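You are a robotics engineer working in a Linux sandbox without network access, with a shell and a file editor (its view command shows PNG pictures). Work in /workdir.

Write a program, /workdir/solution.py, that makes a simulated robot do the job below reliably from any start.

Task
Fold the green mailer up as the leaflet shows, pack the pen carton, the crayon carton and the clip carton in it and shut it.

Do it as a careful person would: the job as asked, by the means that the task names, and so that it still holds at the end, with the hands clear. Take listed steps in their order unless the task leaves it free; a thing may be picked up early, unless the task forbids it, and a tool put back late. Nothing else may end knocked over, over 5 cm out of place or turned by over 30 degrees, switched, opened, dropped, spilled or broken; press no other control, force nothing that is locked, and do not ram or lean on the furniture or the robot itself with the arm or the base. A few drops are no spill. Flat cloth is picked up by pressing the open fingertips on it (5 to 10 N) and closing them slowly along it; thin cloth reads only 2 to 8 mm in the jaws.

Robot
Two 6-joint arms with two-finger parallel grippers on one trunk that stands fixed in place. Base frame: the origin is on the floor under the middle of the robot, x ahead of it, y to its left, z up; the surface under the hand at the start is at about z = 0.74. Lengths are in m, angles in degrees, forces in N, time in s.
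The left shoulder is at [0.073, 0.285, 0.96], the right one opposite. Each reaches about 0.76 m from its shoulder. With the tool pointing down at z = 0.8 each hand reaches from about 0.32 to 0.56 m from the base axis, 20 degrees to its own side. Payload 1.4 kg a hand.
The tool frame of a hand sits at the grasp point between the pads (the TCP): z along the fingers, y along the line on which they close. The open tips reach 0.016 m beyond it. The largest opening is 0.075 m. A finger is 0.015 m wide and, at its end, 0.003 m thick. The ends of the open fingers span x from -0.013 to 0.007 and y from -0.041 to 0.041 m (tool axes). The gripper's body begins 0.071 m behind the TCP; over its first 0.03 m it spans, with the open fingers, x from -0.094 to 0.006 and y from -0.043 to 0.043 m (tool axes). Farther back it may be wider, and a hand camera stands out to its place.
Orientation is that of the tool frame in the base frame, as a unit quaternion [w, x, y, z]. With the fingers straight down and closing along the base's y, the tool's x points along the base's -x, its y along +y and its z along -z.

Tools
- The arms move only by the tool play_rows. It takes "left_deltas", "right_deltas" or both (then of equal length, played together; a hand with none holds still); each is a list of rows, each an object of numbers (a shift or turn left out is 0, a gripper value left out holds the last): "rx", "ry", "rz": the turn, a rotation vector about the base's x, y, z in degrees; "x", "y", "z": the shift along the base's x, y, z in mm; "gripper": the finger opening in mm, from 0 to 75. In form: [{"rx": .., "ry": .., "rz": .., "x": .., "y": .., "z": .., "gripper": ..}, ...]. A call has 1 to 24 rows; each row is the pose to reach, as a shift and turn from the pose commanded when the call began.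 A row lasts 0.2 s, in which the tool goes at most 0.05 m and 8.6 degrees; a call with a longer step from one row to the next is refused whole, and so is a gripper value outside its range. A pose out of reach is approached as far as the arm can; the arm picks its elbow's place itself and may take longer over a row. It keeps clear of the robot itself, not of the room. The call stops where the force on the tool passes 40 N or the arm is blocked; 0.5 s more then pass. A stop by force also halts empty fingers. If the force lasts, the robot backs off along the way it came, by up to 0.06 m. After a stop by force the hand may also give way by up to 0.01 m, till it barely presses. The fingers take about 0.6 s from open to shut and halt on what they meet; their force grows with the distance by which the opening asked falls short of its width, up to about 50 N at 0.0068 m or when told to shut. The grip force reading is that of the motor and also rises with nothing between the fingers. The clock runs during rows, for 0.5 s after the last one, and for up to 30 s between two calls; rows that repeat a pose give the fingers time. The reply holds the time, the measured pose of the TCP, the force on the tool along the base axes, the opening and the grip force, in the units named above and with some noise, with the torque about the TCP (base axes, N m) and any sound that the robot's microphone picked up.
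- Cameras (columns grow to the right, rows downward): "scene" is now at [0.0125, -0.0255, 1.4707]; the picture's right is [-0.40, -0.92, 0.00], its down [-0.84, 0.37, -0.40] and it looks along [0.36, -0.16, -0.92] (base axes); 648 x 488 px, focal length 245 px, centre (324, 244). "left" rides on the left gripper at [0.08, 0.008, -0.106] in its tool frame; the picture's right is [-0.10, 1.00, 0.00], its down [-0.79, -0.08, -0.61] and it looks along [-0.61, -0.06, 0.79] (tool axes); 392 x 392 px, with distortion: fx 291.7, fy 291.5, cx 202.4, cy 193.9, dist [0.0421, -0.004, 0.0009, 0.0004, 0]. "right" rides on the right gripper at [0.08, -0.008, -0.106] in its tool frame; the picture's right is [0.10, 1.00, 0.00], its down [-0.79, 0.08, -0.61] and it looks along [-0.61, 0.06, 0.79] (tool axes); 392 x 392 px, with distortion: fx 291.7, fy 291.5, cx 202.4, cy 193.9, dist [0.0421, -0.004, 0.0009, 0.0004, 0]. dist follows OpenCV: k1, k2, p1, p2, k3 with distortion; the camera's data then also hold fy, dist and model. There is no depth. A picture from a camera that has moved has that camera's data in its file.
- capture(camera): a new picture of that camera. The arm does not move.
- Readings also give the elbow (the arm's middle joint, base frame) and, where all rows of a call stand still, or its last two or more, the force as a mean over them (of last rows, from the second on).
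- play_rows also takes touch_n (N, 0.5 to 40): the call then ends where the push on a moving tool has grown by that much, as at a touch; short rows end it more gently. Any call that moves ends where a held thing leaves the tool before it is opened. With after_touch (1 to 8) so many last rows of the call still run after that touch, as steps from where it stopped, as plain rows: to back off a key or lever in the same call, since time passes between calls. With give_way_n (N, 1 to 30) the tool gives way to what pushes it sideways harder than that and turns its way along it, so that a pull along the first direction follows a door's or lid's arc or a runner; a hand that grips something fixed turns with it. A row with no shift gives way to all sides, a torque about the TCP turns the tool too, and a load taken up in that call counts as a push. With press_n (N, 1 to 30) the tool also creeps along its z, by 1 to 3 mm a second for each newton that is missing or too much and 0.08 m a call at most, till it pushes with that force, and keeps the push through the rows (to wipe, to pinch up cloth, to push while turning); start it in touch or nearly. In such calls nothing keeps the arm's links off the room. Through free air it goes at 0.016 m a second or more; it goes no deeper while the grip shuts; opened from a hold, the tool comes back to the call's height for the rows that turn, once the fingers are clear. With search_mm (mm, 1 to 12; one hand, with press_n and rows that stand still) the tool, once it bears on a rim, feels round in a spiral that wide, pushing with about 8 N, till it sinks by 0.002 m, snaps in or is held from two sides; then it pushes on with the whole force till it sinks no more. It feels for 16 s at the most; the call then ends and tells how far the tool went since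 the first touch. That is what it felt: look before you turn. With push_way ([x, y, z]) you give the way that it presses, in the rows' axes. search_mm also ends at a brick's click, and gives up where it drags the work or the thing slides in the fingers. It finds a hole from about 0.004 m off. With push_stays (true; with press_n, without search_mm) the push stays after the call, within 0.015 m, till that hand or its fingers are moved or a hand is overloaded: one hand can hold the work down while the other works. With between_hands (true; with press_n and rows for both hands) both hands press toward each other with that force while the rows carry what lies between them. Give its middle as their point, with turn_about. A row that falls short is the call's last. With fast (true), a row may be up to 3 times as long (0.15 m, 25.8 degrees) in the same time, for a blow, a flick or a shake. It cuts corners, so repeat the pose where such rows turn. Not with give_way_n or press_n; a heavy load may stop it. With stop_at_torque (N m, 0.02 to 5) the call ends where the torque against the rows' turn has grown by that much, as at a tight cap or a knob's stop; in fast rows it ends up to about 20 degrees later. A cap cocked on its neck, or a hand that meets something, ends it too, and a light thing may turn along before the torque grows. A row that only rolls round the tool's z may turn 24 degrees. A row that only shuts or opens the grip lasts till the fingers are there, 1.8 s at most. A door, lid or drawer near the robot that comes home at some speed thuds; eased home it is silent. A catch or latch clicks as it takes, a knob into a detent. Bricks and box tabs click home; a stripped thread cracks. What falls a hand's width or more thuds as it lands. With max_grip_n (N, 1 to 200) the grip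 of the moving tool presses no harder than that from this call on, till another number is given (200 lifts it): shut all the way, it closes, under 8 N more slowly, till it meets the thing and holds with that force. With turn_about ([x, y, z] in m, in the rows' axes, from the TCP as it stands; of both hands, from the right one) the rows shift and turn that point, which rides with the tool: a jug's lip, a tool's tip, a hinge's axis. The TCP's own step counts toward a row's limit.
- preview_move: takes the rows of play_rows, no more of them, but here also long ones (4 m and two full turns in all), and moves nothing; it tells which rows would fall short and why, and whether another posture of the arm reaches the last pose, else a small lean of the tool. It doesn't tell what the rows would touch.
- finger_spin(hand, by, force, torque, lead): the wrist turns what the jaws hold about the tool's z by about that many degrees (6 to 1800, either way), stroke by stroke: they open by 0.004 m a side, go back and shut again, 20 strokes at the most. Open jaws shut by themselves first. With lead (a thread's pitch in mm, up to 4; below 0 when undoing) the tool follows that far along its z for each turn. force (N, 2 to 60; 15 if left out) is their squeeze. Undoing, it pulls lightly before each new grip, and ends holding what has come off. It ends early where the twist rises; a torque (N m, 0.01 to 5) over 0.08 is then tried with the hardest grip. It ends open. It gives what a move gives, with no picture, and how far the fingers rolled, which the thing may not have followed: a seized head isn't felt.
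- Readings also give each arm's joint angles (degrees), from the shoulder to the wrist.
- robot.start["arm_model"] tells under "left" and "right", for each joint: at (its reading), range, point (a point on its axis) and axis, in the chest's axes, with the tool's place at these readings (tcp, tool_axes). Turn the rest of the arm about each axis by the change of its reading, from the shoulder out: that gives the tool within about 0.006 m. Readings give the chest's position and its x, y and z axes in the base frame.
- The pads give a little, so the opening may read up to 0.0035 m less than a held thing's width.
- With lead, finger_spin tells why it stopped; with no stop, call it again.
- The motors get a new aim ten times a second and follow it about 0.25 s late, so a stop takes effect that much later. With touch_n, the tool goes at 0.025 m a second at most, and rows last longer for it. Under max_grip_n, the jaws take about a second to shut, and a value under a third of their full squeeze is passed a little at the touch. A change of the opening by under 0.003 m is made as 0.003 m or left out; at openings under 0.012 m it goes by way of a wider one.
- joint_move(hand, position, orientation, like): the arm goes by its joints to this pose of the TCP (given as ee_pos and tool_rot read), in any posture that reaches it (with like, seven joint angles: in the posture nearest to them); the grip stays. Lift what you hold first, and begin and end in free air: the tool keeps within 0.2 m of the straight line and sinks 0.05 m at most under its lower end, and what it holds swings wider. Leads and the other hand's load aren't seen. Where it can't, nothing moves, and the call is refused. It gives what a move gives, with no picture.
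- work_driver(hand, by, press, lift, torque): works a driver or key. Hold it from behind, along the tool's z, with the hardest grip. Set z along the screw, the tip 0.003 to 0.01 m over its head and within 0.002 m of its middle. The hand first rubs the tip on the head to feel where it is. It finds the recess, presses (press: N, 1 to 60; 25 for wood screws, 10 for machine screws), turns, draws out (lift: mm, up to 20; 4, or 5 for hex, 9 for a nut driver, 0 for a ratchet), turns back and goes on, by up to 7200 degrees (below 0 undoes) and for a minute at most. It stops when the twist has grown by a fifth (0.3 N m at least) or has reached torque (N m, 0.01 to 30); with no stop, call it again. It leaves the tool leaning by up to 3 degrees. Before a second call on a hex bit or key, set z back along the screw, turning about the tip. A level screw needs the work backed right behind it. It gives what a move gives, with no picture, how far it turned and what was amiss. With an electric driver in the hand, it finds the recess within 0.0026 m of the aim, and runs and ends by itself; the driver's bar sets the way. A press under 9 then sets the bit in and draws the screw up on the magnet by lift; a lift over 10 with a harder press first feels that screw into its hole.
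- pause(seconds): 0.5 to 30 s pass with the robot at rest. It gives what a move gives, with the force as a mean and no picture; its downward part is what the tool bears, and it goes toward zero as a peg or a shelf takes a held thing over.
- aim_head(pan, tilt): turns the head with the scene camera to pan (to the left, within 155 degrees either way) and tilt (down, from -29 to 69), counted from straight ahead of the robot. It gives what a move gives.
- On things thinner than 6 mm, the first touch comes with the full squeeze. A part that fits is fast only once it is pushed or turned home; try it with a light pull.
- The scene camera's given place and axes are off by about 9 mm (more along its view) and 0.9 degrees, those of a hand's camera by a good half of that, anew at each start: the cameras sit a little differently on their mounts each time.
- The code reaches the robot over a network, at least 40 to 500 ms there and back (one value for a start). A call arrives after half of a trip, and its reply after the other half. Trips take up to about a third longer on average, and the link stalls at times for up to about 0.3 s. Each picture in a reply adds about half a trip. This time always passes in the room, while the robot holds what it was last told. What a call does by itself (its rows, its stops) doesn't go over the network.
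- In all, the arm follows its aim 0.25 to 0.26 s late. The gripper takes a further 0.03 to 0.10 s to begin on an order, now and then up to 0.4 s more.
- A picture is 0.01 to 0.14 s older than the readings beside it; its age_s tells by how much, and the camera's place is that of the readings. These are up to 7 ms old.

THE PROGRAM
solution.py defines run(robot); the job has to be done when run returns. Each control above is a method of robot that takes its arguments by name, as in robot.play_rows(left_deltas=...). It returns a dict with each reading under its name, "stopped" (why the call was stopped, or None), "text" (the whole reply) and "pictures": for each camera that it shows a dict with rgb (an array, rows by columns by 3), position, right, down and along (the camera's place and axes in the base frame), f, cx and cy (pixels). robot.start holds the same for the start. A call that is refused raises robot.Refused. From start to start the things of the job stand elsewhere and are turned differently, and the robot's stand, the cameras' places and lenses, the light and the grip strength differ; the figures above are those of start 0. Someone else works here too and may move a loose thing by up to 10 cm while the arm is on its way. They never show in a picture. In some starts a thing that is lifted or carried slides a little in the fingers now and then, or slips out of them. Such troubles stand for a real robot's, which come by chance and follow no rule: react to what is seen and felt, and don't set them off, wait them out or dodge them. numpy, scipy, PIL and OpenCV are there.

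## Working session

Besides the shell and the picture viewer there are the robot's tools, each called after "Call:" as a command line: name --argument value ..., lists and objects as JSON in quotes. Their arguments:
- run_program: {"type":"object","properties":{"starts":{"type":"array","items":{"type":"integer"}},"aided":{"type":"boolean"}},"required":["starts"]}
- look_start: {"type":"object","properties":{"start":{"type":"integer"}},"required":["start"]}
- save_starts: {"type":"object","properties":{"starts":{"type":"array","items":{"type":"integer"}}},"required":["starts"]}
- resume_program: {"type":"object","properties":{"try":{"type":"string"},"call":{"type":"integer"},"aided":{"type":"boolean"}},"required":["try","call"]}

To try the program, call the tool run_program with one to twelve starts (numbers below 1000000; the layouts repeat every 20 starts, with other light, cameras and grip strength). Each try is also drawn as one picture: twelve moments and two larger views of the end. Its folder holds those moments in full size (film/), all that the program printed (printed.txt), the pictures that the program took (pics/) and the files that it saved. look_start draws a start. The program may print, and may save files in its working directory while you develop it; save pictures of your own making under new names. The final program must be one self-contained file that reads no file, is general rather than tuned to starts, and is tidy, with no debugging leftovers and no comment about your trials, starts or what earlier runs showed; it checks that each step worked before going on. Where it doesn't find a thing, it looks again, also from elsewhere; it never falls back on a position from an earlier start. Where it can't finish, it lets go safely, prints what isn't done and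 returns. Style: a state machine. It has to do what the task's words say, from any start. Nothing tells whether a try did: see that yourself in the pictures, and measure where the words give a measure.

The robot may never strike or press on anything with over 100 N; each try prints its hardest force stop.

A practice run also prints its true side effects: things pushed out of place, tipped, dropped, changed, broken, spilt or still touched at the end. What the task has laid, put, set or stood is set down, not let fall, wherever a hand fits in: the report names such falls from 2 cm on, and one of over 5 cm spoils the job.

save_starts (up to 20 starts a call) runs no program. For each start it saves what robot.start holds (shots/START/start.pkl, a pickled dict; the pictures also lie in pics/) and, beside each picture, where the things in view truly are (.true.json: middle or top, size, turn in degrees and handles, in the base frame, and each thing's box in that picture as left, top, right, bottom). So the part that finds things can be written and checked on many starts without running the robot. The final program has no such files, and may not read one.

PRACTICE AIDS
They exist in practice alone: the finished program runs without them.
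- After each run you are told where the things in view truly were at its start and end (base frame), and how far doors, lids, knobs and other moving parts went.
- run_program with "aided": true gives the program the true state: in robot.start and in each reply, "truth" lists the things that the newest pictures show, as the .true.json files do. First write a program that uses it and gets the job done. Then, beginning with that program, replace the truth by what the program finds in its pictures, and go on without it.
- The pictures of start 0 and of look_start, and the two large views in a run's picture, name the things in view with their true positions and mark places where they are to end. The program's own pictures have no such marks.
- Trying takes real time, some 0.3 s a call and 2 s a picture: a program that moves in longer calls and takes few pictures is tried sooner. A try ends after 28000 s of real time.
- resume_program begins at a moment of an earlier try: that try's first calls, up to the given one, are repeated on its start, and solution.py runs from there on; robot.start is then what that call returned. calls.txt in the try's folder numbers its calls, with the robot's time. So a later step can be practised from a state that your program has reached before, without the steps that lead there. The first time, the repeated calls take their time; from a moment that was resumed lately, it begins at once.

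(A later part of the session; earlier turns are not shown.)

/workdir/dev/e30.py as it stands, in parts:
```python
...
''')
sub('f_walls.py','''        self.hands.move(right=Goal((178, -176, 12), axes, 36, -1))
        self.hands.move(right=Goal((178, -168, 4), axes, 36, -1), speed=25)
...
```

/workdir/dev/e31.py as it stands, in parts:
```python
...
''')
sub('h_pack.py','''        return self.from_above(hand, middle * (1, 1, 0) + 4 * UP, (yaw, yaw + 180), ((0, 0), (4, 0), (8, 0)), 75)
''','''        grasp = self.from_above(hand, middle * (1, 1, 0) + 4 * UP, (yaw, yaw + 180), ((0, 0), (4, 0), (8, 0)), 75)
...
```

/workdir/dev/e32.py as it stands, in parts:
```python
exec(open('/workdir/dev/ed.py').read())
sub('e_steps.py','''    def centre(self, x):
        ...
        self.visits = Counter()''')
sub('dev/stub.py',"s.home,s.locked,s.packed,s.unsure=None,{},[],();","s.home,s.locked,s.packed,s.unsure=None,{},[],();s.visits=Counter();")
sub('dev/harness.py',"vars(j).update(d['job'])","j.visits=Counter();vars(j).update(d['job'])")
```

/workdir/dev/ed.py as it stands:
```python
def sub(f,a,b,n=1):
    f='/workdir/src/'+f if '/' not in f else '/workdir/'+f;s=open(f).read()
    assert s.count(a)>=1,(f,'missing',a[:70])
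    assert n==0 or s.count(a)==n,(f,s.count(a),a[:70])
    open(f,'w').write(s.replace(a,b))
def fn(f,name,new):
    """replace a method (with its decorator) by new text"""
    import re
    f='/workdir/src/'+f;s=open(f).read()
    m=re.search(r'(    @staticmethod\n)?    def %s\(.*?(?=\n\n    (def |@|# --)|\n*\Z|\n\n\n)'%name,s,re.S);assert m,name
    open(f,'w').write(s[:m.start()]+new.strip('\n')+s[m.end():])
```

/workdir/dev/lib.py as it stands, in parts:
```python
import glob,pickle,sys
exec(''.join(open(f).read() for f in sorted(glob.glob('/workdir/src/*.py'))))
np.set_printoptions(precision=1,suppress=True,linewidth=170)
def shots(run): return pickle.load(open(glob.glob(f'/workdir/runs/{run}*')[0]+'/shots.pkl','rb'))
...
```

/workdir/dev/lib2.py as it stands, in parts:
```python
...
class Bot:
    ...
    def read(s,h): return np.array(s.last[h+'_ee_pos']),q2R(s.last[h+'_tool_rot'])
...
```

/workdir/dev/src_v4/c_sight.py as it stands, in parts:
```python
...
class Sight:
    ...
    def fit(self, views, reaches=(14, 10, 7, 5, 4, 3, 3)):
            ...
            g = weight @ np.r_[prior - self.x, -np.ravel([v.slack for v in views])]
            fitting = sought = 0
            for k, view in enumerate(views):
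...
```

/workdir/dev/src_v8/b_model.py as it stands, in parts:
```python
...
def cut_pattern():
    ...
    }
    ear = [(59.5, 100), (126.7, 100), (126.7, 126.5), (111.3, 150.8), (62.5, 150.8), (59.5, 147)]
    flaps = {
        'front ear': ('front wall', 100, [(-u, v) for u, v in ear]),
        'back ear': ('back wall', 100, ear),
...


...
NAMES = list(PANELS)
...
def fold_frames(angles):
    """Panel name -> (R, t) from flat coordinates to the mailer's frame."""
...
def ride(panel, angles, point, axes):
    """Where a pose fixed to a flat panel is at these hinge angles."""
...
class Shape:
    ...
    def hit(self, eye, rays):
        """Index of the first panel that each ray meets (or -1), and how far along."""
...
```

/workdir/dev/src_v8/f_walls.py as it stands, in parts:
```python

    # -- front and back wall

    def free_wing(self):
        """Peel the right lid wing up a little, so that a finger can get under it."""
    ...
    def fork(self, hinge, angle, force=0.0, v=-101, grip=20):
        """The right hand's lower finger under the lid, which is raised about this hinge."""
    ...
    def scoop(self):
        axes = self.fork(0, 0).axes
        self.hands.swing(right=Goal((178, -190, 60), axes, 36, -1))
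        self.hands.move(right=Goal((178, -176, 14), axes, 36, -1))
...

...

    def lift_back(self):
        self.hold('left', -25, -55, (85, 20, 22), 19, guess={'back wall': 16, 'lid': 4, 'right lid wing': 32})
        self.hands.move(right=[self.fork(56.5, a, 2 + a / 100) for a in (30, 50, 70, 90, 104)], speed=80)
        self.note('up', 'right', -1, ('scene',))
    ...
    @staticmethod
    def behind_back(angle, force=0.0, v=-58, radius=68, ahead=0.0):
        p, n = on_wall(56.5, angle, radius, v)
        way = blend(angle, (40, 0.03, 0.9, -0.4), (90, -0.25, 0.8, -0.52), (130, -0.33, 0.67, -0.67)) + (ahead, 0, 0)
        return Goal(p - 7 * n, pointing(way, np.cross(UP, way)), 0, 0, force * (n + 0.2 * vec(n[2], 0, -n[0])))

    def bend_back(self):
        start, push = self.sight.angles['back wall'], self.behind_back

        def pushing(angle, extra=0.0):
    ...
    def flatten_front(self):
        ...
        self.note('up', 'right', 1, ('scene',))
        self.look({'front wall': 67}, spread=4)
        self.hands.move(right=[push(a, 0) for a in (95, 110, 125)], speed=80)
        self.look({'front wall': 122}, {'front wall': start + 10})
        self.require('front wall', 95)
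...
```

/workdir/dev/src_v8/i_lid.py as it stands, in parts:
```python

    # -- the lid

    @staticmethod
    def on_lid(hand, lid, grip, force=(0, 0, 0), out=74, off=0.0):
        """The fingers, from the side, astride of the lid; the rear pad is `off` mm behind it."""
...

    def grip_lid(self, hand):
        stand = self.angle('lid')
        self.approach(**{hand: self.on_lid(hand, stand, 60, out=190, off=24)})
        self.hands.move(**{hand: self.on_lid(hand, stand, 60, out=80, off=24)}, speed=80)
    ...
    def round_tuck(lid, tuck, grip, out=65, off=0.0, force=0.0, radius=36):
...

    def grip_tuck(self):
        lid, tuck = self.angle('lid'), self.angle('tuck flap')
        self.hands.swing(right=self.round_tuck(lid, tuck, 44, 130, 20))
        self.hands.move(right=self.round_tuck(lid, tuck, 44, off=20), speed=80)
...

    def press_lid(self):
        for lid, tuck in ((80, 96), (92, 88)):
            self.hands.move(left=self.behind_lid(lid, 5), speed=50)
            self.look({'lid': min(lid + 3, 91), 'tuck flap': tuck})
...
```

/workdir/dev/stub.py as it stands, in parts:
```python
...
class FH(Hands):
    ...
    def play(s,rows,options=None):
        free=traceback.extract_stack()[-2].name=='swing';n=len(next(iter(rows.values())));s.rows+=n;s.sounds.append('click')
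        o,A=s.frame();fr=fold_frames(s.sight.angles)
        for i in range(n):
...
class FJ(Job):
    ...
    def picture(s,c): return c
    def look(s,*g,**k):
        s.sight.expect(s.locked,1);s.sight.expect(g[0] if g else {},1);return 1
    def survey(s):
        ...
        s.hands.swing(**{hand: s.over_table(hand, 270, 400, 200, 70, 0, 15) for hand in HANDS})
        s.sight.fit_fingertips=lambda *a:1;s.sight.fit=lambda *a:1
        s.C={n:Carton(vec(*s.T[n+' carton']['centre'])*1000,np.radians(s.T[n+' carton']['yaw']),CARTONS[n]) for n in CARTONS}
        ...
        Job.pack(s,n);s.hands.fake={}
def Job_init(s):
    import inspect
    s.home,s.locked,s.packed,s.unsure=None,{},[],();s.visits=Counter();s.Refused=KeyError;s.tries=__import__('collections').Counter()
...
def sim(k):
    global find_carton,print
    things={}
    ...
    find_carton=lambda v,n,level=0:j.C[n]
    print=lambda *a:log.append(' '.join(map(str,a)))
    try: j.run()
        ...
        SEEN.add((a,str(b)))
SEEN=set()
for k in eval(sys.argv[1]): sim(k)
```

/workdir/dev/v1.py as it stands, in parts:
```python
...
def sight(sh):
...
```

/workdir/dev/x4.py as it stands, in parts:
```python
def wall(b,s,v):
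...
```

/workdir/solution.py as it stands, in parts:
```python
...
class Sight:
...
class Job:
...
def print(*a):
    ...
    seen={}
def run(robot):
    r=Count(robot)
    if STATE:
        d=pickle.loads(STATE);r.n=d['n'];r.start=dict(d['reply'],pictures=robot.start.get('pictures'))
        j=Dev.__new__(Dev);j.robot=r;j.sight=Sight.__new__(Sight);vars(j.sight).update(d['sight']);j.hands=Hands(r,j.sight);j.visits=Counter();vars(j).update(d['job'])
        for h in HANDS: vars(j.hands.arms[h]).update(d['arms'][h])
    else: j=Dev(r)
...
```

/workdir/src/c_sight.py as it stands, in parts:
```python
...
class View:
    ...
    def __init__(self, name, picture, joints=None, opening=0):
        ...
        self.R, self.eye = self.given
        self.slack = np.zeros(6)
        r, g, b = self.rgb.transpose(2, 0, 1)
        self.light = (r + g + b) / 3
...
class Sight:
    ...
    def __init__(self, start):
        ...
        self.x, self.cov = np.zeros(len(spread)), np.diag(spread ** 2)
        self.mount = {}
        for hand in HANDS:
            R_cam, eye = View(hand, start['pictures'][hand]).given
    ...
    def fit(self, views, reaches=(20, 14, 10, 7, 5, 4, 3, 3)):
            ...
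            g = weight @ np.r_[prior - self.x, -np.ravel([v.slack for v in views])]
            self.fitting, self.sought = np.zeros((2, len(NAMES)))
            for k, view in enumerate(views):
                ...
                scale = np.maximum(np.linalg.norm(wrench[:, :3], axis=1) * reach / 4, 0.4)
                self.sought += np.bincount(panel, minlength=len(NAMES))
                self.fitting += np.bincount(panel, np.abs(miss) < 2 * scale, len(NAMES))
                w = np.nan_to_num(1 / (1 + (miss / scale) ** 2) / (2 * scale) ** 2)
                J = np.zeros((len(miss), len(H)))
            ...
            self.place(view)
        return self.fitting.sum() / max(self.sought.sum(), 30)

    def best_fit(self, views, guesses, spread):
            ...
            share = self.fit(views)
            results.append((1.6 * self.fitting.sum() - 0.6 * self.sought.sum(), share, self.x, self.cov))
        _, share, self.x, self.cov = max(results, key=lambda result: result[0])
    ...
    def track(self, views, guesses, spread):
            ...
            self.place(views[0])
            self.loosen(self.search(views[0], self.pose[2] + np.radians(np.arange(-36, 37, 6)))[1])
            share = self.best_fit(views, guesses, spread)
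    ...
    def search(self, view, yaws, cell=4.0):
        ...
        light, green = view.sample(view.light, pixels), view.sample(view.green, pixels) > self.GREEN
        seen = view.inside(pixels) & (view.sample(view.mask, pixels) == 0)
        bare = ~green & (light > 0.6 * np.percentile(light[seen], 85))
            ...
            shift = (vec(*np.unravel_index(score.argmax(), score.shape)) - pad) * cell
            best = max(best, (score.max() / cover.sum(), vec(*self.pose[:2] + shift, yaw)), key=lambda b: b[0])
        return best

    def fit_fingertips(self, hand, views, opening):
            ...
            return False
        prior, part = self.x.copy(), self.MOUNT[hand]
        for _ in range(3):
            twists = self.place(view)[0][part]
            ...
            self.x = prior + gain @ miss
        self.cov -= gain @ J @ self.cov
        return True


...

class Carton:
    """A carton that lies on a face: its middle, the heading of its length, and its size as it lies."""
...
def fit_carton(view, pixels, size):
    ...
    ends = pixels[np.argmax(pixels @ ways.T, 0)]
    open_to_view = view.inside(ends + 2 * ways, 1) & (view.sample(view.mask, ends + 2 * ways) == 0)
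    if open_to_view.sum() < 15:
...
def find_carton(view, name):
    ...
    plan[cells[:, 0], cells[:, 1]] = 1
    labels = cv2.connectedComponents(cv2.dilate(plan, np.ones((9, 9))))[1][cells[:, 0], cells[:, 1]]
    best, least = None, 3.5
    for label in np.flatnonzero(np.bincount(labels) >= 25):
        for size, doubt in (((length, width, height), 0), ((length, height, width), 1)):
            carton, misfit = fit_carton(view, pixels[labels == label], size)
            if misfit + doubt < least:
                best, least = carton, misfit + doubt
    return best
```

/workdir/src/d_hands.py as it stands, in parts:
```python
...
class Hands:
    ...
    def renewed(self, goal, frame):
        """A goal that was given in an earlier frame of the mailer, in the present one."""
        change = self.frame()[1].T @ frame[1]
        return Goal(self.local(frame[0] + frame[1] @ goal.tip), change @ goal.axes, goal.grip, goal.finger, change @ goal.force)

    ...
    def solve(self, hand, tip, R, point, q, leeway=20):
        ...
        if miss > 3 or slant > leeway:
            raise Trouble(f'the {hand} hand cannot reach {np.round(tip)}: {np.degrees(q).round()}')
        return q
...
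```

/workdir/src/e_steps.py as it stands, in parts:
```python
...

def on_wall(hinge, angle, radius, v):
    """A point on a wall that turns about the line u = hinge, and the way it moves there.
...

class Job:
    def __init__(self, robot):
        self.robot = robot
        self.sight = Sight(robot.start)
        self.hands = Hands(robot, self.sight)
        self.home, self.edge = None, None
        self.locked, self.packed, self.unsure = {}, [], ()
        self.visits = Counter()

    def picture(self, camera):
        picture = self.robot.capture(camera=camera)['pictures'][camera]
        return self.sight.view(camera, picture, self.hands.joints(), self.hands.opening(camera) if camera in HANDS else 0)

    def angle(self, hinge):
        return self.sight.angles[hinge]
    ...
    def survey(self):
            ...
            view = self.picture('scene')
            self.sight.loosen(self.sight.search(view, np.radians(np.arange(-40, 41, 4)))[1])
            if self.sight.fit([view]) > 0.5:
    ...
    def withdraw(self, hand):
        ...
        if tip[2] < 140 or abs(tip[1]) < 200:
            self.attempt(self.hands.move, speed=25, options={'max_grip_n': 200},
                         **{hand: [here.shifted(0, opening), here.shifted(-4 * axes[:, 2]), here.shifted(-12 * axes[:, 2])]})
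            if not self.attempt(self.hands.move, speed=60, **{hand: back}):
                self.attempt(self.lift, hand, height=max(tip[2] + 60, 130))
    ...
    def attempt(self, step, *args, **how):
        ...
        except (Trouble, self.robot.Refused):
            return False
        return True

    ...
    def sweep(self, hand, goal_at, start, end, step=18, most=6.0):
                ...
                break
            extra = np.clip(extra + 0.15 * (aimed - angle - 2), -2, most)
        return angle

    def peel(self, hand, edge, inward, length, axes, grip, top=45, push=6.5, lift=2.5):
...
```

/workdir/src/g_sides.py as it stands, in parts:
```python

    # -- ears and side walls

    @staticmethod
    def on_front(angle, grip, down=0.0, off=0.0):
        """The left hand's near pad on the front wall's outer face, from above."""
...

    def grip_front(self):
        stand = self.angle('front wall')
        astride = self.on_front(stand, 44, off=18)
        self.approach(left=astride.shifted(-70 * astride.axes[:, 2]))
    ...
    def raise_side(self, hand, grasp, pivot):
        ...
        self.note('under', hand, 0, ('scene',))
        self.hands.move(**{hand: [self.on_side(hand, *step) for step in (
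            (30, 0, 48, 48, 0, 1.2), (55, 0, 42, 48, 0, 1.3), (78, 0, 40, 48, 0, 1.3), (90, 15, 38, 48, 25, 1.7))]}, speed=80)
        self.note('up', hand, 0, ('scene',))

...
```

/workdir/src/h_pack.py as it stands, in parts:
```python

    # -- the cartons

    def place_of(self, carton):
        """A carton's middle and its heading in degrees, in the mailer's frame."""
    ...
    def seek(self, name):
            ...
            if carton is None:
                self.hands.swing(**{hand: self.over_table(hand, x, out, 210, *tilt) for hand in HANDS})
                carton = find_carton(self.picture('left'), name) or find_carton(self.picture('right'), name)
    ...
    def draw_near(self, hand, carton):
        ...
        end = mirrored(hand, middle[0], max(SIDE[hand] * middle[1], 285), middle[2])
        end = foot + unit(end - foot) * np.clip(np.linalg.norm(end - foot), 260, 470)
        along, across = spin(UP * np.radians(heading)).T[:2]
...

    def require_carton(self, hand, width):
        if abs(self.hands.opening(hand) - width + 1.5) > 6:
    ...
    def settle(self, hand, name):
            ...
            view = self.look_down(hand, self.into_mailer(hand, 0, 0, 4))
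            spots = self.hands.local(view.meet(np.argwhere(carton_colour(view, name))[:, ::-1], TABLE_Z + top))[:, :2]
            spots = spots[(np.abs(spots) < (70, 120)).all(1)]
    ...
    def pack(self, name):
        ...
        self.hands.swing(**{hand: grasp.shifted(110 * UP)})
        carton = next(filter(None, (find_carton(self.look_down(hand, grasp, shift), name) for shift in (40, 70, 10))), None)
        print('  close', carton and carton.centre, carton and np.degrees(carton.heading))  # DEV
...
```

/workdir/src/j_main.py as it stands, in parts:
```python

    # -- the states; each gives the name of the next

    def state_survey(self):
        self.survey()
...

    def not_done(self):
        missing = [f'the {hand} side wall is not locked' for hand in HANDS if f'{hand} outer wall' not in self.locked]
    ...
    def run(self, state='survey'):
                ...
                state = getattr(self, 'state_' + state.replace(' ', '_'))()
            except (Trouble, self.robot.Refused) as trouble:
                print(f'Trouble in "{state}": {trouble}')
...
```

```bash
cd /workdir; cat > /tmp/e1.py <<'EOF'
exec(open('/workdir/dev/ed.py').read())
sub('c_sight.py','''    labels = cv2.connectedComponents(cv2.dilate(plan, np.ones((9, 9))))[1][cells[:, 0], cells[:, 1]]
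    best, least = None, 3.5
    for label in np.flatnonzero(np.bincount(labels) >= 25):
        for size, doubt in (((length, width, height), 0), ((length, height, width), 1)):
            carton, misfit = fit_carton(view, pixels[labels == label], size)
            if misfit + doubt < least:
                best, least = carton, misfit + doubt
''','''    best, least = None, 3.5
    for gap in (9, 25):                                   # glare may cut a carton's colour in two
        labels = cv2.connectedComponents(cv2.dilate(plan, np.ones((gap, gap))))[1][cells[:, 0], cells[:, 1]]
        for label in np.flatnonzero(np.bincount(labels) >= 25):
            for size, doubt in (((length, width, height), 0), ((length, height, width), 1)):
                carton, misfit = fit_carton(view, pixels[labels == label], size)
                if misfit + doubt < least:
                    best, least = carton, misfit + doubt
''')
sub('c_sight.py','''class Carton:''','''def colour_spots(view, name, height):
    """Where the pixels in this carton's colour lie, if they are at this height."""
    return view.meet(np.argwhere(carton_colour(view, name))[:, ::-1], height)


class Carton:''')
sub('h_pack.py',"self.hands.local(view.meet(np.argwhere(carton_colour(view, name))[:, ::-1], TABLE_Z + top))[:, :2]","self.hands.local(colour_spots(view, name, TABLE_Z + top))[:, :2]")
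sub('h_pack.py','''    def require_carton(''','''    def look_closer(self, hand, grasp, name, carton):
        """The carton as the hand's camera finds it, or as it was if no more than its colour shows there, or None."""
        for shift in (70, 10, 40):
            view = self.look_down(hand, grasp, shift)
            found = find_carton(view, name)
            if found:
                return found
        near = np.linalg.norm(colour_spots(view, name, carton.centre[2]) - carton.centre, axis=1) < carton.size[0] / 2 + 20
        return carton if near.sum() > max(300, 0.9 * len(near)) else None

    def require_carton('''.replace('(70, 10, 40)','(40, 10, 70)'))
sub('h_pack.py',"next(filter(None, (find_carton(self.look_down(hand, grasp, shift), name) for shift in (40, 70, 10))), None)","self.look_closer(hand, grasp, name, carton)")
sub('h_pack.py',"260, 470)","260, 435)")
sub('f_walls.py',"self.look({'front wall': 67}, spread=4)","self.look({'front wall': max(67, start + 15)}, spread=4)")
sub('f_walls.py',"self.look({'front wall': 122}, {'front wall': start + 10})","self.look({'front wall': 122}, {'front wall': min(start + 10, 40)})")
EOF
python3 /tmp/e1.py; cat dev/tc.py; python3 dev/tc.py 105_start2006 420 460; grep -A14 'Trouble in "pack"' runs/105_start2006/log.txt | cut -c1-150
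```

```text
import pickle,sys,glob
S=pickle.load(open(glob.glob(f'runs/{sys.argv[1]}*')[0]+'/shots.pkl','rb'));last={}
for s in S:
    for t in s['truth'] or []:
        if 'carton' in t['name']:
            v=[round(c*1000) for c in t['centre']]+[t['yaw'],t.get('tilt')];o=last.get(t['name'])
            if int(sys.argv[2])<=s['n']<=int(sys.argv[3]) and (o is None or max(abs(a-b) for a,b in zip(v[:4],o[:4]))>3): print(s['n'],s['name'],t['name'],v);last[t['name']]=v
420 right pen carton [372, -71, 751, -89.0, 0]
420 right crayon carton [370, -70, 767, -90.0, 0]
420 right clip carton [375, -431, 749, -88.0, 0]
424 scene clip carton [371, -431, 749, -89.0, 0]
427 right clip carton [343, -308, 777, -90.0, 0]
429 scene clip carton [343, -307, 749, -90.0, 0]
456 scene clip carton [344, -356, 749, -90.0, 0]
Trouble in "pack": what was held has left the fingers
   at ['state_pack', 'pack', 'put_in', 'move', 'play', 'send']
    bw=89 fw=89 lid=-9 rbe=90 rfe=90 riw=92 rlw=14 row=90 rwt=88 @369,-73,1
## recover 431
  L state_recover lwt=86~90 @358,-75,-0 d-11,-2,-1 0.76
  L inspect lwt=86~90 @358,-76,-0 d-11,-3,-1 0.77
## pack 448
  L seek  @358,-75,-0 d-11,-2,-1 0.80
  carton clip [ 329.4 -309.6  749. ] 88.67443384851794 [62. 40. 18.] True
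    drawn  @369,-73,1 | r [ -30 -293   18] F [ 0 -1 -3] g0
## pack 457
  L seek  @358,-75,-0 d-11,-2,-1 0.80
  carton clip [ 329.1 -357.9  749. ] 87.6562075607089 [62. 40. 18.] False
  close [ 328.3 -360.3  749. ] 88.17690470318945
    gripped  @369,-73,1 | r [ -33 -286    1] F [0 0 1] g40
```

View /workdir/runs/105_start2006/film.png

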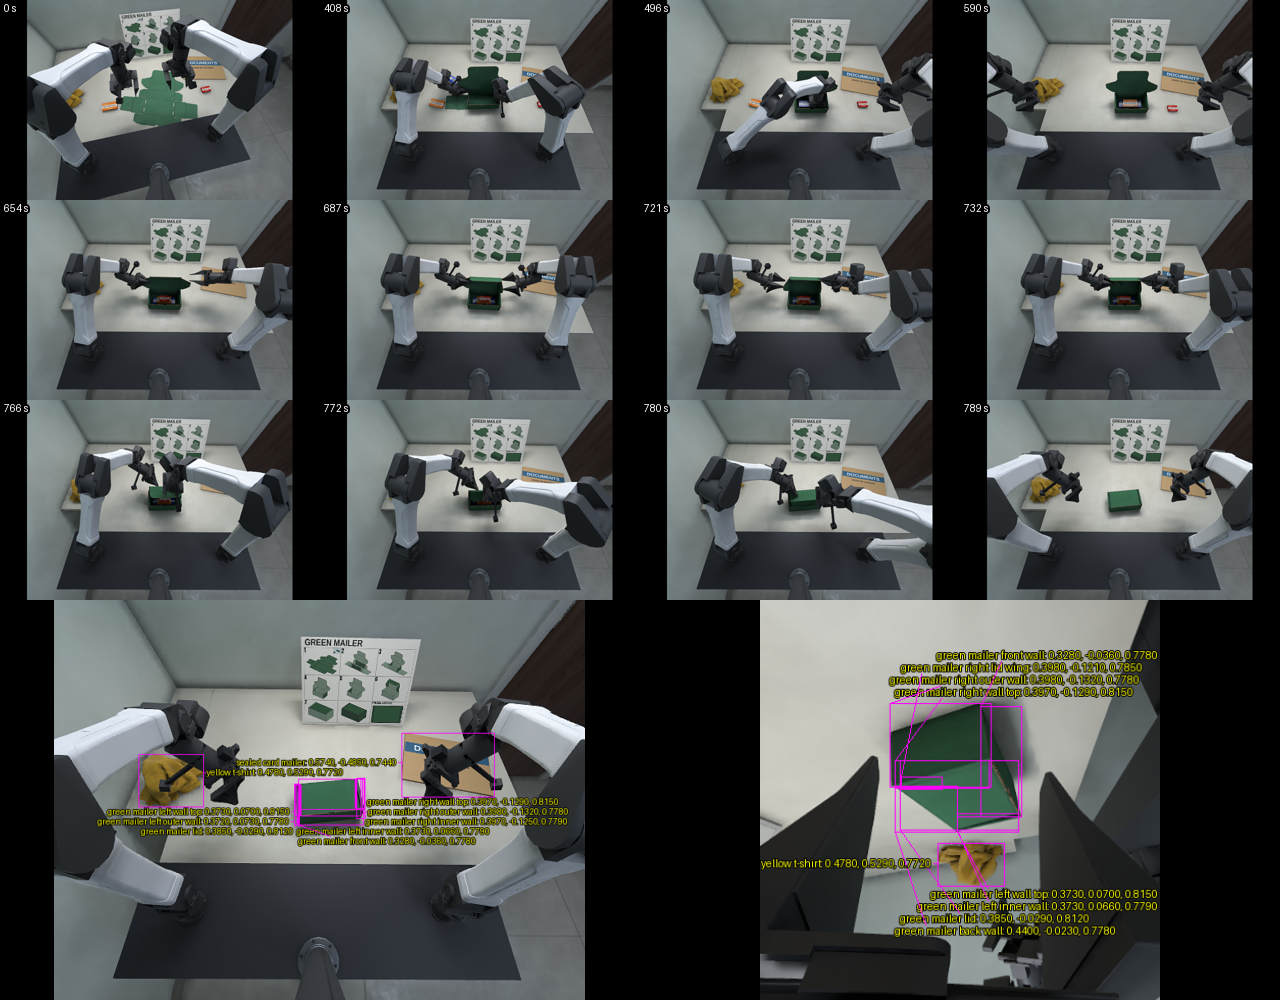

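```bash
cd /workdir; cat > dev/final.py <<'EOF'
import glob,re,ast
src=''.join(open(f).read() for f in sorted(glob.glob('/workdir/src/*.py')))
lines=[l for l in src.split('\n') if not (l.rstrip().endswith('# DEV') or re.match(r'\s*self\.(note|ckpt)\(',l))]
src='\n'.join(lines).rstrip('\n')+'\n\n\ndef run(robot):\n    Job(robot).run()\n'
src=re.sub(r'\n{4,}','\n\n\n',src)
tree=ast.parse(src)
open('/workdir/solution.py','w').write(src)
names=[n.name for n in ast.walk(tree) if isinstance(n,(ast.FunctionDef,ast.ClassDef))]+re.findall(r'^\s*([A-Z_]+) =',src,re.M)
print(len(src.split('\n')),'lines; unused:',[n for n in names if len(re.findall(r'\b'+n+r'\b',src))<2 and not n.startswith(('state_','__'))])
for f in ast.walk(tree):
    if isinstance(f,ast.FunctionDef):
        st={n.id for n in ast.walk(f) if isinstance(n,ast.Name) and isinstance(n.ctx,ast.Store)}|{a.arg for a in f.args.args}
        ld={n.id for n in ast.walk(f) if isinstance(n,ast.Name) and isinstance(n.ctx,ast.Load)}
        if st-ld-{'_','self'}: print('unused in',f.name,st-ld-{'_','self'})
print('long:',sum(len(l)>120 for l in src.split('\n')))
EOF
python3 dev/final.py; awk 'length>120{print FILENAME":"FNR": "$0}' src/*.py | grep -v "DEV"
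```

```text
2024 lines; unused: []
long: 36
src/b_model.py:26:         'lid wing': ('lid', 92, [(132, 92), (233, 92), (210, 154.5), (178.5, 154.5), (158, 138), (143, 120), (135, 104)]),
src/c_sight.py:277:             self.best_fit(views, [{**guess, hinge: angle} for angle in range(-32 if 'ear' in hinge else -10, 105, 22)], 8)
src/c_sight.py:285:         free = view.inside(pixels) & (view.sample(view.mask, pixels) == 0) & (self.shape().hit(view.eye, points - view.eye)[0] < 0)
src/d_hands.py:61:         return Goal(self.local(frame[0] + frame[1] @ goal.tip), change @ goal.axes, goal.grip, goal.finger, change @ goal.force)
src/d_hands.py:143:             self.send(press_n=float(way @ force), push_way=way.tolist(), push_stays=True, **{hand + '_deltas': [{}] * 16})
src/e_steps.py:53:         return self.sight.view(camera, picture, self.hands.joints(), self.hands.opening(camera) if camera in HANDS else 0)
src/e_steps.py:104:         return Goal(self.hands.local(mirrored(hand, x, out, TABLE_Z + z)), self.hands.frame()[1].T @ lean(hand, *tilt), 75)
src/e_steps.py:133:         shares = [self.sight.fit(shots[0], (30, 25, 20, 14, 10, 7, 5, 4, 3))] + [self.sight.fit(views) for views in shots[1:]]
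src/e_steps.py:179:                          **{hand: [here.shifted(0, opening), here.shifted(-4 * axes[:, 2]), here.shifted(-12 * axes[:, 2])]})
src/e_steps.py:228:         """A pose for the mailer at this distance, but with `room` to the table's edge, clear of what lies to its right."""
src/e_steps.py:235:             if (np.abs(self.sight.pose - target) < slack * vec(12, 20, 0.08)).all() and self.sight.pose[0] > self.edge + room - 12:
src/f_walls.py:15:             self.hands.move(right=[Goal(p, axes, 60, finger) for p in (tip, (194, -162, tip[2]), (190, -165, 80))], speed=80)
src/f_walls.py:29:         self.hands.move(right=Goal((178, -168, np.clip(0.42 * self.angle('right lid wing'), 4.5, 7.5)), axes, 36, -1), speed=25)
src/f_walls.py:86:             return Goal(p - 1.5 * n + deep * way - vec(back, 0, -up), axes, blend(angle, (45, 50), (90, 34))[0], 1, force)
src/g_sides.py:54:             spot = mirrored(hand, ahead * blend(angle, (0, 103), (45, 99), (110, 97), (145, 100))[0], 100 + radius, -3 - off)
src/g_sides.py:91:         self.hands.move(left=[self.on_corner('left', 'back', 81, 0, out=84), self.on_corner('left', 'back', 81, 30, out=84, off=13),
src/g_sides.py:100:         return Goal(p, lean(hand, 0, blend(tilt, (30, 32), (48, 24))[0], tilt), grip, -SIDE[hand], force * R[:, 2] + drag * SIDE[hand] * R[:, 1])
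src/g_sides.py:114:             (30, 0, 48, 48, 0, 1.2), (55, 0, 42, 48, 0, 1.3), (78, 0, 40, 48, 0, 1.3), (90, 15, 38, 48, 25, 1.7))]}, speed=80)
src/g_sides.py:147:         """Ease the pinch and work the inner wall down till its tabs click into their slots, then press its top level."""
src/g_sides.py:154:             self.hands.move(**{hand: [self.on_rim(hand, u, 13, ahead, grip, 8) for u, ahead in ((8, 38), (-10, 28), (-4, 32))]},
src/g_sides.py:164:         self.hands.move(**{hand: [self.on_rim(hand, 22, 28, 38, 16), self.on_rim(hand, 0, 24, 32, 16)] + [self.on_rim(hand, 0, 24, 32)] * 3},
src/h_pack.py:17:         for x, out, *tilt in ((330, 330, 0, 10, 0), (440, 330, 0, 15, 20), (380, 430, 0, 15, -15), (280, 280, 0, 0, 30)):
src/h_pack.py:86:         near = np.linalg.norm(colour_spots(view, name, carton.centre[2]) - carton.centre, axis=1) < carton.size[0] / 2 + 20
src/h_pack.py:102:         goal = self.from_above(hand, vec(u, v, z), [PACKING_YAW[hand]], ((0, 0), (4, 0), (8, 0), (14, 0)), 0, room=False)
src/h_pack.py:116:         self.hands.move(**{hand: [beside.shifted(72 * UP), Goal((2, 0, 104), down.axes, 0), down.shifted(14 * UP)]}, speed=90)
src/h_pack.py:128:             level = self.pile() if (np.abs(tip[:2]) < (45, 60)).all() else 75 if (np.abs(tip[:2]) < (80, 140)).all() else 0
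src/i_lid.py:14:         self.hands.move(**{hand: [self.on_lid(hand, stand, 16, out=80, off=5), self.on_lid(hand, stand, 0, out=80)]}, speed=30)
src/i_lid.py:24:         p, R = ride('tuck flap', {'back wall': 90, 'lid': lid, 'tuck flap': tuck}, (239.3 + radius, -22, -off), np.eye(3))
src/i_lid.py:26:         return Goal(p, lean('right', 0, blend(lid + tuck, (70, 12), (135, 30), (170, 34))[0], 5), 50, 0, force * R[:, 2])
src/i_lid.py:31:         p, R = ride('tuck flap', {'back wall': 90, 'lid': lid, 'tuck flap': tuck}, (239.3 + radius, -out, -off), np.eye(3))
src/i_lid.py:53:         self.sweep('right', lambda a, extra: self.on_tuck(lid, a, blend(a, (start, 0), (95, 4.5))[0] + extra), start, 122)
src/i_lid.py:66:             p, R = ride(wing, {'back wall': 90, 'lid': lid, wing: angle}, mirrored(hand, 194, 92 + radius, -3 - off), np.eye(3))
src/i_lid.py:107:         self.hands.move(right=[self.round_tuck(lid, bend, 0).shifted(0, force=(-pull, 0, -down)) for lid, bend, down, pull in (
src/i_lid.py:131:             self.hands.move(left=self.behind_lid(lid, push, off=4 if push else 12), right=goal.shifted(trim, force=goal.force), speed=60)
src/j_main.py:75:         self.sight.expect({f'{hand} wall top': 70, f'{hand} inner wall': 110, f'{hand} front ear': 90, f'{hand} back ear': 90}, 2)
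src/j_main.py:173:         return missing + [f'the {name} carton is not packed' for name in CARTONS if name not in self.packed] + ['the lid is not shut']
```

```bash
cd /workdir; cp -r src dev/src_v9; python3 - <<'EOF'
exec(open('/workdir/dev/ed.py').read())
sub('dev/stub.py',"""    def look(s,*g,**k):
        s.sight.expect""","""    def track(s,g=(),*a,**k):
        s.sight.expect""")
sub('dev/stub.py',"s.sight.fit=lambda *a:1","s.sight.fit=lambda *a:1;s.sight.green_share=lambda *a:0")
sub('dev/stub.py',"global find_carton,print","global find_carton,print,table_edge")
sub('dev/stub.py',"    print=lambda","    table_edge=lambda v:[190,174,190,240,239,191,180,243,228,291,192,197,178,184,199,190,182,227,281,191][k]\n    print=lambda")
sub('dev/stub.py',"        o,A=s.frame();fr=","        REC.append((options,{h:np.array([np.r_[q,g] for q,g in r]) for h,r in rows.items()}))\n        o,A=s.frame();fr=")
sub('dev/stub.py',"SEEN=set()\n","SEEN=set();REC=[]\n")
open('/workdir/dev/stub.py','a').write("pickle.dump(REC,open('/tmp/rec.pkl','wb'))\n")
EOF
time python3 dev/stub.py "[0,9,18]" | cut -c1-200; cp /tmp/rec.pkl /tmp/rec0.pkl; grep -n "ride(" src/*.py | grep -v "np.eye(3))" 
```

```text
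== 0 rows 2293 drawn 1 []
   state_crease_walls>lift_back gap:5
   state_ears>grip_back l low:18
== 9 rows 2314 drawn 2 []
   state_crease_walls>lift_back gap:6
== 18 rows 2249 drawn 1 []
src/b_model.py:51:def ride(panel, angles, point, axes):
real	0m24.225s
user	0m23.158s
sys	0m0.526s
```

```bash
cd /workdir; cat > /tmp/e1.py <<'EOF'
exec(open('/workdir/dev/ed.py').read())
import re,glob
# model
sub('b_model.py',"""        'lid wing': ('lid', 92, [(132, 92), (233, 92), (210, 154.5), (178.5, 154.5), (158, 138), (143, 120), (135, 104)]),
""","""        'lid wing': ('lid', 92, wing),
""")
sub('b_model.py',"    flaps = {\n","    wing = [(132, 92), (233, 92), (210, 154.5), (178.5, 154.5), (158, 138), (143, 120), (135, 104)]\n    flaps = {\n")
sub('b_model.py','''def ride(panel, angles, point, axes):
    """Where a pose fixed to a flat panel is at these hinge angles."""
    R, t = fold_frames(angles)[panel]
    return R @ vec(*point) + t, R @ axes
''','''def ride(panel, angles, point):
    """Where a point of a flat panel is at these hinge angles, and the panel's axes there."""
    R, t = fold_frames(angles)[panel]
    return R @ vec(*point) + t, R
''')
for f in ('g_sides.py','i_lid.py'): sub(f,", np.eye(3))",")",0)
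# sight
sub('c_sight.py',"""            self.best_fit(views, [{**guess, hinge: angle} for angle in range(-32 if 'ear' in hinge else -10, 105, 22)], 8)
""","""            angles = range(-32 if 'ear' in hinge else -10, 105, 22)
            self.best_fit(views, [{**guess, hinge: angle} for angle in angles], 8)
""")
sub('c_sight.py',"""        free = view.inside(pixels) & (view.sample(view.mask, pixels) == 0) & (self.shape().hit(view.eye, points - view.eye)[0] < 0)
""","""        free = view.shows(pixels) & (self.shape().hit(view.eye, points - view.eye)[0] < 0)
""")
sub('c_sight.py',"seen = view.inside(pixels) & (view.sample(view.mask, pixels) == 0)","seen = view.shows(pixels)")
sub('c_sight.py',"view.inside(ends + 2 * ways, 1) & (view.sample(view.mask, ends + 2 * ways) == 0)","view.shows(ends + 2 * ways, 1)")
sub('c_sight.py','''    @staticmethod
    def sample(''','''    def shows(self, pixels, margin=0):
        """Which of these pixels are in the picture and clear of the arms."""
        return self.inside(pixels, margin) & (self.sample(self.mask, pixels) == 0)

    @staticmethod
    def sample(''')
sub('c_sight.py',"        self.slack = np.zeros(6)\n        r, g, b","        self.slack, self.tool, self.mask = np.zeros(6), None, None\n        r, g, b")
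sub('c_sight.py',"        self.mount = {}\n","        self.mount, self.score = {}, 0\n")
sub('c_sight.py',"self.fitting, self.sought = np.zeros((2, len(NAMES)))","fitting = sought = 0")
sub('c_sight.py',"""                self.sought += np.bincount(panel, minlength=len(NAMES))
                self.fitting += np.bincount(panel, np.abs(miss) < 2 * scale, len(NAMES))
""","""                fitting, sought = fitting + (np.abs(miss) < 2 * scale).sum(), sought + len(miss)
""")
sub('c_sight.py',"        return self.fitting.sum() / max(self.sought.sum(), 30)","        self.score = 1.6 * fitting - 0.6 * sought\n        return fitting / max(sought, 30)")
sub('c_sight.py',"(1.6 * self.fitting.sum() - 0.6 * self.sought.sum(), share","(self.score, share")
sub('c_sight.py',"np.radians(np.arange(-36, 37, 6)))[1])","np.radians(np.arange(-36, 37, 6))))")
sub('e_steps.py',"np.radians(np.arange(-40, 41, 4)))[1])","np.radians(np.arange(-40, 41, 4))))")
sub('c_sight.py',"""key=lambda b: b[0])
        return best
""","""key=lambda b: b[0])
        return best[1]
""")
sub('c_sight.py',"            return False\n        prior, part","            return\n        prior, part")
sub('c_sight.py',"        self.cov -= gain @ J @ self.cov\n        return True\n","        self.cov -= gain @ J @ self.cov\n")
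sub('c_sight.py',"    best, least = None, 3.5\n","    stances = ((length, width, height), 0), ((length, height, width), 1), ((width, height, length), 1.5)\n    best, least = None, 3.5\n")
sub('c_sight.py',"for size, doubt in (((length, width, height), 0), ((length, height, width), 1)):","for size, doubt in stances:")
# hands
sub('d_hands.py',"""        change = self.frame()[1].T @ frame[1]
        return Goal(self.local(frame[0] + frame[1] @ goal.tip), change""","""        change, tip = self.frame()[1].T @ frame[1], self.local(frame[0] + frame[1] @ goal.tip)
        return Goal(tip, change""")
sub('d_hands.py',"""push_stays=True, **{hand""","""push_stays=True,
                      **{hand""")
sub('d_hands.py',"""f'the {hand} hand cannot reach {np.round(tip)}: {np.degrees(q).round()}'""","""f'the {hand} hand cannot reach {np.round(tip)}'""")
# steps
sub('e_steps.py','''def on_wall(''','''def ramp(x, *knots):
    """Linear interpolation between knots (x, value)."""
    return blend(x, *knots)[0]


def on_wall(''')
for f in ('f_walls.py','g_sides.py','i_lid.py'):
    p='/workdir/src/'+f;s=open(p).read()
    s=re.sub(r'blend\(((?:[^()]|\([^()]*\))*)\)\[0\]',r'ramp(\1)',s);open(p,'w').write(s)
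sub('e_steps.py',"""        picture = self.robot.capture(camera=camera)['pictures'][camera]
        return self.sight.view(camera, picture, self.hands.joints(), self.hands.opening(camera) if camera in HANDS else 0)
""","""        picture = self.robot.capture(camera=camera)['pictures'][camera]
        opening = self.hands.opening(camera) if camera in HANDS else 0
        return self.sight.view(camera, picture, self.hands.joints(), opening)
""")
sub('e_steps.py',"""        return Goal(self.hands.local(mirrored(hand, x, out, TABLE_Z + z)), self.hands.frame()[1].T @ lean(hand, *tilt), 75)
""","""        tip = self.hands.local(mirrored(hand, x, out, TABLE_Z + z))
        return Goal(tip, self.hands.frame()[1].T @ lean(hand, *tilt), 75)
""")
sub('e_steps.py',"""4, 3))] + [self.sight.fit(views) for views in shots[1:]]
""","""4, 3))]
        shares += [self.sight.fit(views) for views in shots[1:]]
""")
sub('e_steps.py',"""            self.attempt(self.hands.move, speed=25, options={'max_grip_n': 200},
                         **{hand: [here.shifted(0, opening), here.shifted(-4 * axes[:, 2]), here.shifted(-12 * axes[:, 2])]})
""","""            loosened = [here.shifted(0, opening), here.shifted(-4 * axes[:, 2]), here.shifted(-12 * axes[:, 2])]
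            self.attempt(self.hands.move, speed=25, options={'max_grip_n': 200}, **{hand: loosened})
""")
sub('e_steps.py','''"""A pose for the mailer at this distance, but with `room` to the table's edge, clear of what lies to its right."""''',
 '''"""A pose for the mailer at this distance, with `room` to the table's edge, clear of what lies to its right."""''')
sub('e_steps.py',"""            if (np.abs(self.sight.pose - target) < slack * vec(12, 20, 0.08)).all() and self.sight.pose[0] > self.edge + room - 12:
""","""            there = (np.abs(self.sight.pose - target) < slack * vec(12, 20, 0.08)).all()
            if there and self.sight.pose[0] > self.edge + room - 12:
""")
sub('e_steps.py',"            extra = np.clip(extra + 0.15 * (aimed - angle - 2), -2, most)\n        return angle\n","            extra = np.clip(extra + 0.15 * (aimed - angle - 2), -2, most)\n")
# walls
sub('f_walls.py',"""            self.hands.move(right=[Goal(p, axes, 60, finger) for p in (tip, (194, -162, tip[2]), (190, -165, 80))], speed=80)
""","""            way_out = tip, (194, -162, tip[2]), (190, -165, 80)
            self.hands.move(right=[Goal(p, axes, 60, finger) for p in way_out], speed=80)
""")
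sub('f_walls.py',"""        axes = self.fork(0, 0).axes
""","""        \"\"\"Slide the right hand's lower finger under the raised wing and on under the lid.\"\"\"
        axes, gap = self.fork(0, 0).axes, np.clip(0.42 * self.angle('right lid wing'), 4.5, 7.5)
""")
sub('f_walls.py',"(178, -168, np.clip(0.42 * self.angle('right lid wing'), 4.5, 7.5))","(178, -168, gap)")
sub('f_walls.py',"""            return Goal(p - 1.5 * n + deep * way - vec(back, 0, -up), axes, ramp(angle, (45, 50), (90, 34)), 1, force)
""","""            return Goal(p - 1.5 * n + deep * way - vec(back, 0, -up), axes, ramp(angle, (45, 50), (90, 34)), 1, force)
""")
sub('f_walls.py',"    def lift_back(self):\n",'    def lift_back(self):\n        """With the floor held down, raise the lid and with it the back wall."""\n')
sub('f_walls.py',"radius=68, ahead=0.0):\n",'radius=68, ahead=0.0):\n        """The right hand\'s shut fingers on the back wall\'s outer face."""\n')
sub('f_walls.py',"    def bend_back(self):\n",'    def bend_back(self):\n        """Push the back wall far over, so that it stays up, and release the floor."""\n')
# sides
sub('g_sides.py',"""            spot = mirrored(hand, ahead * ramp(angle, (0, 103), (45, 99), (110, 97), (145, 100)), 100 + radius, -3 - off)
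            p, R = ride(ear, {f'{wall} wall': stand, ear: angle}, spot)
""","""            u = ahead * ramp(angle, (0, 103), (45, 99), (110, 97), (145, 100))
            p, R = ride(ear, {f'{wall} wall': stand, ear: angle}, mirrored(hand, u, 100 + radius, -3 - off))
""")
sub('g_sides.py',"""81, 0, out=84), self.on_corner('left', 'back', 81, 30, out=84, off=13),""","""81, 0, out=84),
                              self.on_corner('left', 'back', 81, 30, out=84, off=13),""")
sub('g_sides.py',"""        return Goal(p, lean(hand, 0, ramp(tilt, (30, 32), (48, 24)), tilt), grip, -SIDE[hand], force * R[:, 2] + drag * SIDE[hand] * R[:, 1])
""","""        axes = lean(hand, 0, ramp(tilt, (30, 32), (48, 24)), tilt)
        return Goal(p, axes, grip, -SIDE[hand], force * R[:, 2] + drag * SIDE[hand] * R[:, 1])
""")
sub('g_sides.py',"""        self.hands.move(**{hand: [self.on_side(hand, *step) for step in (
            (30, 0, 48, 48, 0, 1.2), (55, 0, 42, 48, 0, 1.3), (78, 0, 40, 48, 0, 1.3), (90, 15, 38, 48, 25, 1.7))]}, speed=80)
""","""        steps = (30, 0, 48, 48, 0, 1.2), (55, 0, 42, 48, 0, 1.3), (78, 0, 40, 48, 0, 1.3), (90, 15, 38, 48, 25, 1.7)
        self.hands.move(**{hand: [self.on_side(hand, *step) for step in steps]}, speed=80)
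""")
sub('g_sides.py','''"""Ease the pinch and work the inner wall down till its tabs click into their slots, then press its top level."""''','''"""Ease the pinch and work the inner wall down till its tabs click home, then press its top level."""''')
sub('g_sides.py',"""            self.hands.move(**{hand: [self.on_rim(hand, u, 13, ahead, grip, 8) for u, ahead in ((8, 38), (-10, 28), (-4, 32))]},
                            speed=40, rate=15)
""","""            wiggle = [self.on_rim(hand, u, 13, ahead, grip, 8) for u, ahead in ((8, 38), (-10, 28), (-4, 32))]
            self.hands.move(**{hand: wiggle}, speed=40, rate=15)
""")
sub('g_sides.py',"""        self.hands.move(**{hand: [self.on_rim(hand, 22, 28, 38, 16), self.on_rim(hand, 0, 24, 32, 16)] + [self.on_rim(hand, 0, 24, 32)] * 3},
                        speed=40, options={'max_grip_n': 200})
""","""        regrip = [self.on_rim(hand, 22, 28, 38, 16)] + [self.on_rim(hand, 0, 24, 32, grip) for grip in (16, 0, 0, 0)]
        self.hands.move(**{hand: regrip}, speed=40, options={'max_grip_n': 200})
""")
sub('g_sides.py',"    def grip_front(self):\n",'    def grip_front(self):\n        """Take the front wall from above with the left hand, and slide the mailer to its work place by it."""\n')
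# pack
sub('h_pack.py',"""        for x, out, *tilt in ((330, 330, 0, 10, 0), (440, 330, 0, 15, 20), (380, 430, 0, 15, -15), (280, 280, 0, 0, 30)):
""","""        for x, out, ahead, inward in ((330, 330, 10, 0), (440, 330, 15, 20), (380, 430, 15, -15), (280, 280, 0, 30)):
""")
sub('h_pack.py',"self.over_table(hand, x, out, 210, *tilt)","self.over_table(hand, x, out, 210, 0, ahead, inward)")
sub('h_pack.py',"""        near = np.linalg.norm(colour_spots(view, name, carton.centre[2]) - carton.centre, axis=1) < carton.size[0] / 2 + 20
""","""        spots = colour_spots(view, name, carton.centre[2])
        near = np.linalg.norm(spots - carton.centre, axis=1) < carton.size[0] / 2 + 20
""")
sub('h_pack.py',"""        goal = self.from_above(hand, vec(u, v, z), [PACKING_YAW[hand]], ((0, 0), (4, 0), (8, 0), (14, 0)), 0, room=False)
""","""        tilts = (0, 0), (4, 0), (8, 0), (14, 0)
        goal = self.from_above(hand, vec(u, v, z), [PACKING_YAW[hand]], tilts, 0, room=False)
""")
sub('h_pack.py',"""        self.hands.move(**{hand: [beside.shifted(72 * UP), Goal((2, 0, 104), down.axes, 0), down.shifted(14 * UP)]}, speed=90)
""","""        over_the_wall = [beside.shifted(72 * UP), Goal((2, 0, 104), down.axes, 0), down.shifted(14 * UP)]
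        self.hands.move(**{hand: over_the_wall}, speed=90)
""")
sub('h_pack.py',"""            level = self.pile() if (np.abs(tip[:2]) < (45, 60)).all() else 75 if (np.abs(tip[:2]) < (80, 140)).all() else 0
""","""            over_floor, over_wall = (np.abs(tip[:2]) < [(45, 60), (80, 140)]).all(1)
            level = self.pile() if over_floor else 75 if over_wall else 0
""")
# lid
sub('i_lid.py',"""off=5), self.on_lid(hand, stand, 0, out=80)]}, speed=30)""","""off=5),
                                  self.on_lid(hand, stand, 0, out=80)]}, speed=30)""")
sub('i_lid.py',"""        self.hands.move(right=[self.round_tuck(lid, bend, 0).shifted(0, force=(-pull, 0, -down)) for lid, bend, down, pull in (
            (-6, 74, 5, 0.5), (4, 80, 5, 1), (16, 72, 4, 1), (26, 62, 3, 0.5), (32, 56, 3, 0))], speed=40)
""","""        steps = (-6, 74, 5, 0.5), (4, 80, 5, 1), (16, 72, 4, 1), (26, 62, 3, 0.5), (32, 56, 3, 0)
        self.hands.move(right=[self.round_tuck(lid, bend, 0).shifted(0, force=(-pull, 0, -down))
                               for lid, bend, down, pull in steps], speed=40)
""")
sub('i_lid.py',"""else 12), right=goal.shifted""","""else 12),
                            right=goal.shifted""")
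sub('i_lid.py',"    def grip_lid(self, hand):\n",'    def grip_lid(self, hand):\n        """Take the lid by its side, and slide the mailer to between the arms by it."""\n')
sub('i_lid.py',"    def grip_tuck(self):\n",'    def grip_tuck(self):\n        """Take the tuck flap with the right hand, to hold the lid by it."""\n')
sub('i_lid.py',"    def press_lid(self):\n",'    def press_lid(self):\n        """Press the lid home, following the mailer as it yields."""\n')
sub('j_main.py',"""        self.sight.expect({f'{hand} wall top': 70, f'{hand} inner wall': 110, f'{hand} front ear': 90, f'{hand} back ear': 90}, 2)
""","""        self.sight.expect({f'{hand} wall top': 70, f'{hand} inner wall': 110,
                           f'{hand} front ear': 90, f'{hand} back ear': 90}, 2)
""")
sub('j_main.py',"""        return missing + [f'the {name} carton is not packed' for name in CARTONS if name not in self.packed] + ['the lid is not shut']
""","""        missing += [f'the {name} carton is not packed' for name in CARTONS if name not in self.packed]
        return missing + ['the lid is not shut']
""")
# classes
sub('e_steps.py','class Job:\n','class Worker:\n    """Looking at the mailer, holding it, sliding it and pushing its flaps: what all steps share."""\n\n')
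sub('f_walls.py','\n    # -- front and back wall\n','\n\nclass EndWalls(Worker):\n    """Creasing the front and the back wall so that they stay up."""\n')
sub('g_sides.py','\n    # -- ears and side walls\n','\n\nclass SideWalls(Worker):\n    """Folding the ears in, and rolling the side walls over them."""\n')
sub('h_pack.py','\n    # -- the cartons\n','\n\nclass Packing(Worker):\n    """Finding the cartons and stacking them in the mailer."""\n')
sub('i_lid.py','\n    # -- the lid\n','\n\nclass Lid(Worker):\n    """Creasing the tuck flap and the wings, and shutting the lid."""\n')
sub('j_main.py','\n    # -- the states; each gives the name of the next\n','''

class Job(EndWalls, SideWalls, Packing, Lid):
    """The state machine. Each state gives the name of the next one.

    survey > crease walls > front wall > ears > right side > left side > pack >
    first flaps > last flap > shut > press lid > done

    A failed check leads to `recover`, which goes back into that chain, if need be
    by way of `loose tabs`, `take rim` or `take tuck`.
    """
''')
s=open('/workdir/src/e_steps.py').read();m=re.search(r'    def let_go\(self\):.*?\n\n(?=    def )',s,re.S);lg=m.group(0)
open('/workdir/src/e_steps.py','w').write(s.replace(lg,''))
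sub('j_main.py','    def not_done(',lg+'    def not_done(')
sub('j_main.py',"except (Trouble, self.robot.Refused) as trouble:","except (Trouble, self.robot.Refused, ValueError, cv2.error) as trouble:")
sub('dev/stub.py',"def Job_init(s):","def Job_init(s):\n    s.edge=None")
EOF
python3 /tmp/e1.py && python3 dev/final.py; awk 'length>120{print FILENAME":"FNR": "$0}' src/*.py | grep -v "DEV"; python3 dev/stub.py "[0,9,18]" | cut -c1-200; cat > dev/same.py <<'EOF'
import pickle,numpy as np
A,B=[pickle.load(open(f'/tmp/rec{k}.pkl','rb')) for k in ('0','')]
print(len(A),len(B),sum(a[0]!=b[0] or list(a[1])!=list(b[1]) or any(a[1][h].shape!=b[1][h].shape or np.abs(a[1][h]-b[1][h]).max()>1e-6 for h in a[1]) for a,b in zip(A,B)),'differ')
EOF
python3 dev/same.py
```

```text
2077 lines; unused: []
long: 0
== 0 rows 2293 drawn 1 []
   state_crease_walls>lift_back gap:5
   state_ears>grip_back l low:18
== 9 rows 2314 drawn 2 []
   state_crease_walls>lift_back gap:6
== 18 rows 2249 drawn 1 []
855 855 0 differ
```

```bash
cd /workdir; python3 - <<'EOF'
exec(open('/workdir/dev/ed.py').read())
sub('e_steps.py',"""        self.locked, self.packed, self.unsure = {}, [], ()
        self.visits = Counter()
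""","""        self.locked, self.packed = {}, []
""")
sub('j_main.py','''    def state_survey(self):''','''    def __init__(self, robot):
        super().__init__(robot)
        self.visits = Counter()
        self.unsure = ()                                  # the creases that the present state works on

    def state_survey(self):''')
EOF
python3 dev/final.py; grep -n "print(" solution.py; cp -r src dev/src_v10
```

```text
2081 lines; unused: []
long: 0
2069:                print('Not done: ' + '; '.join(self.not_done()) + '.')
2074:                print(f'Trouble in "{state}": {trouble}')
2076:        print('The mailer is folded, packed and shut.')
```

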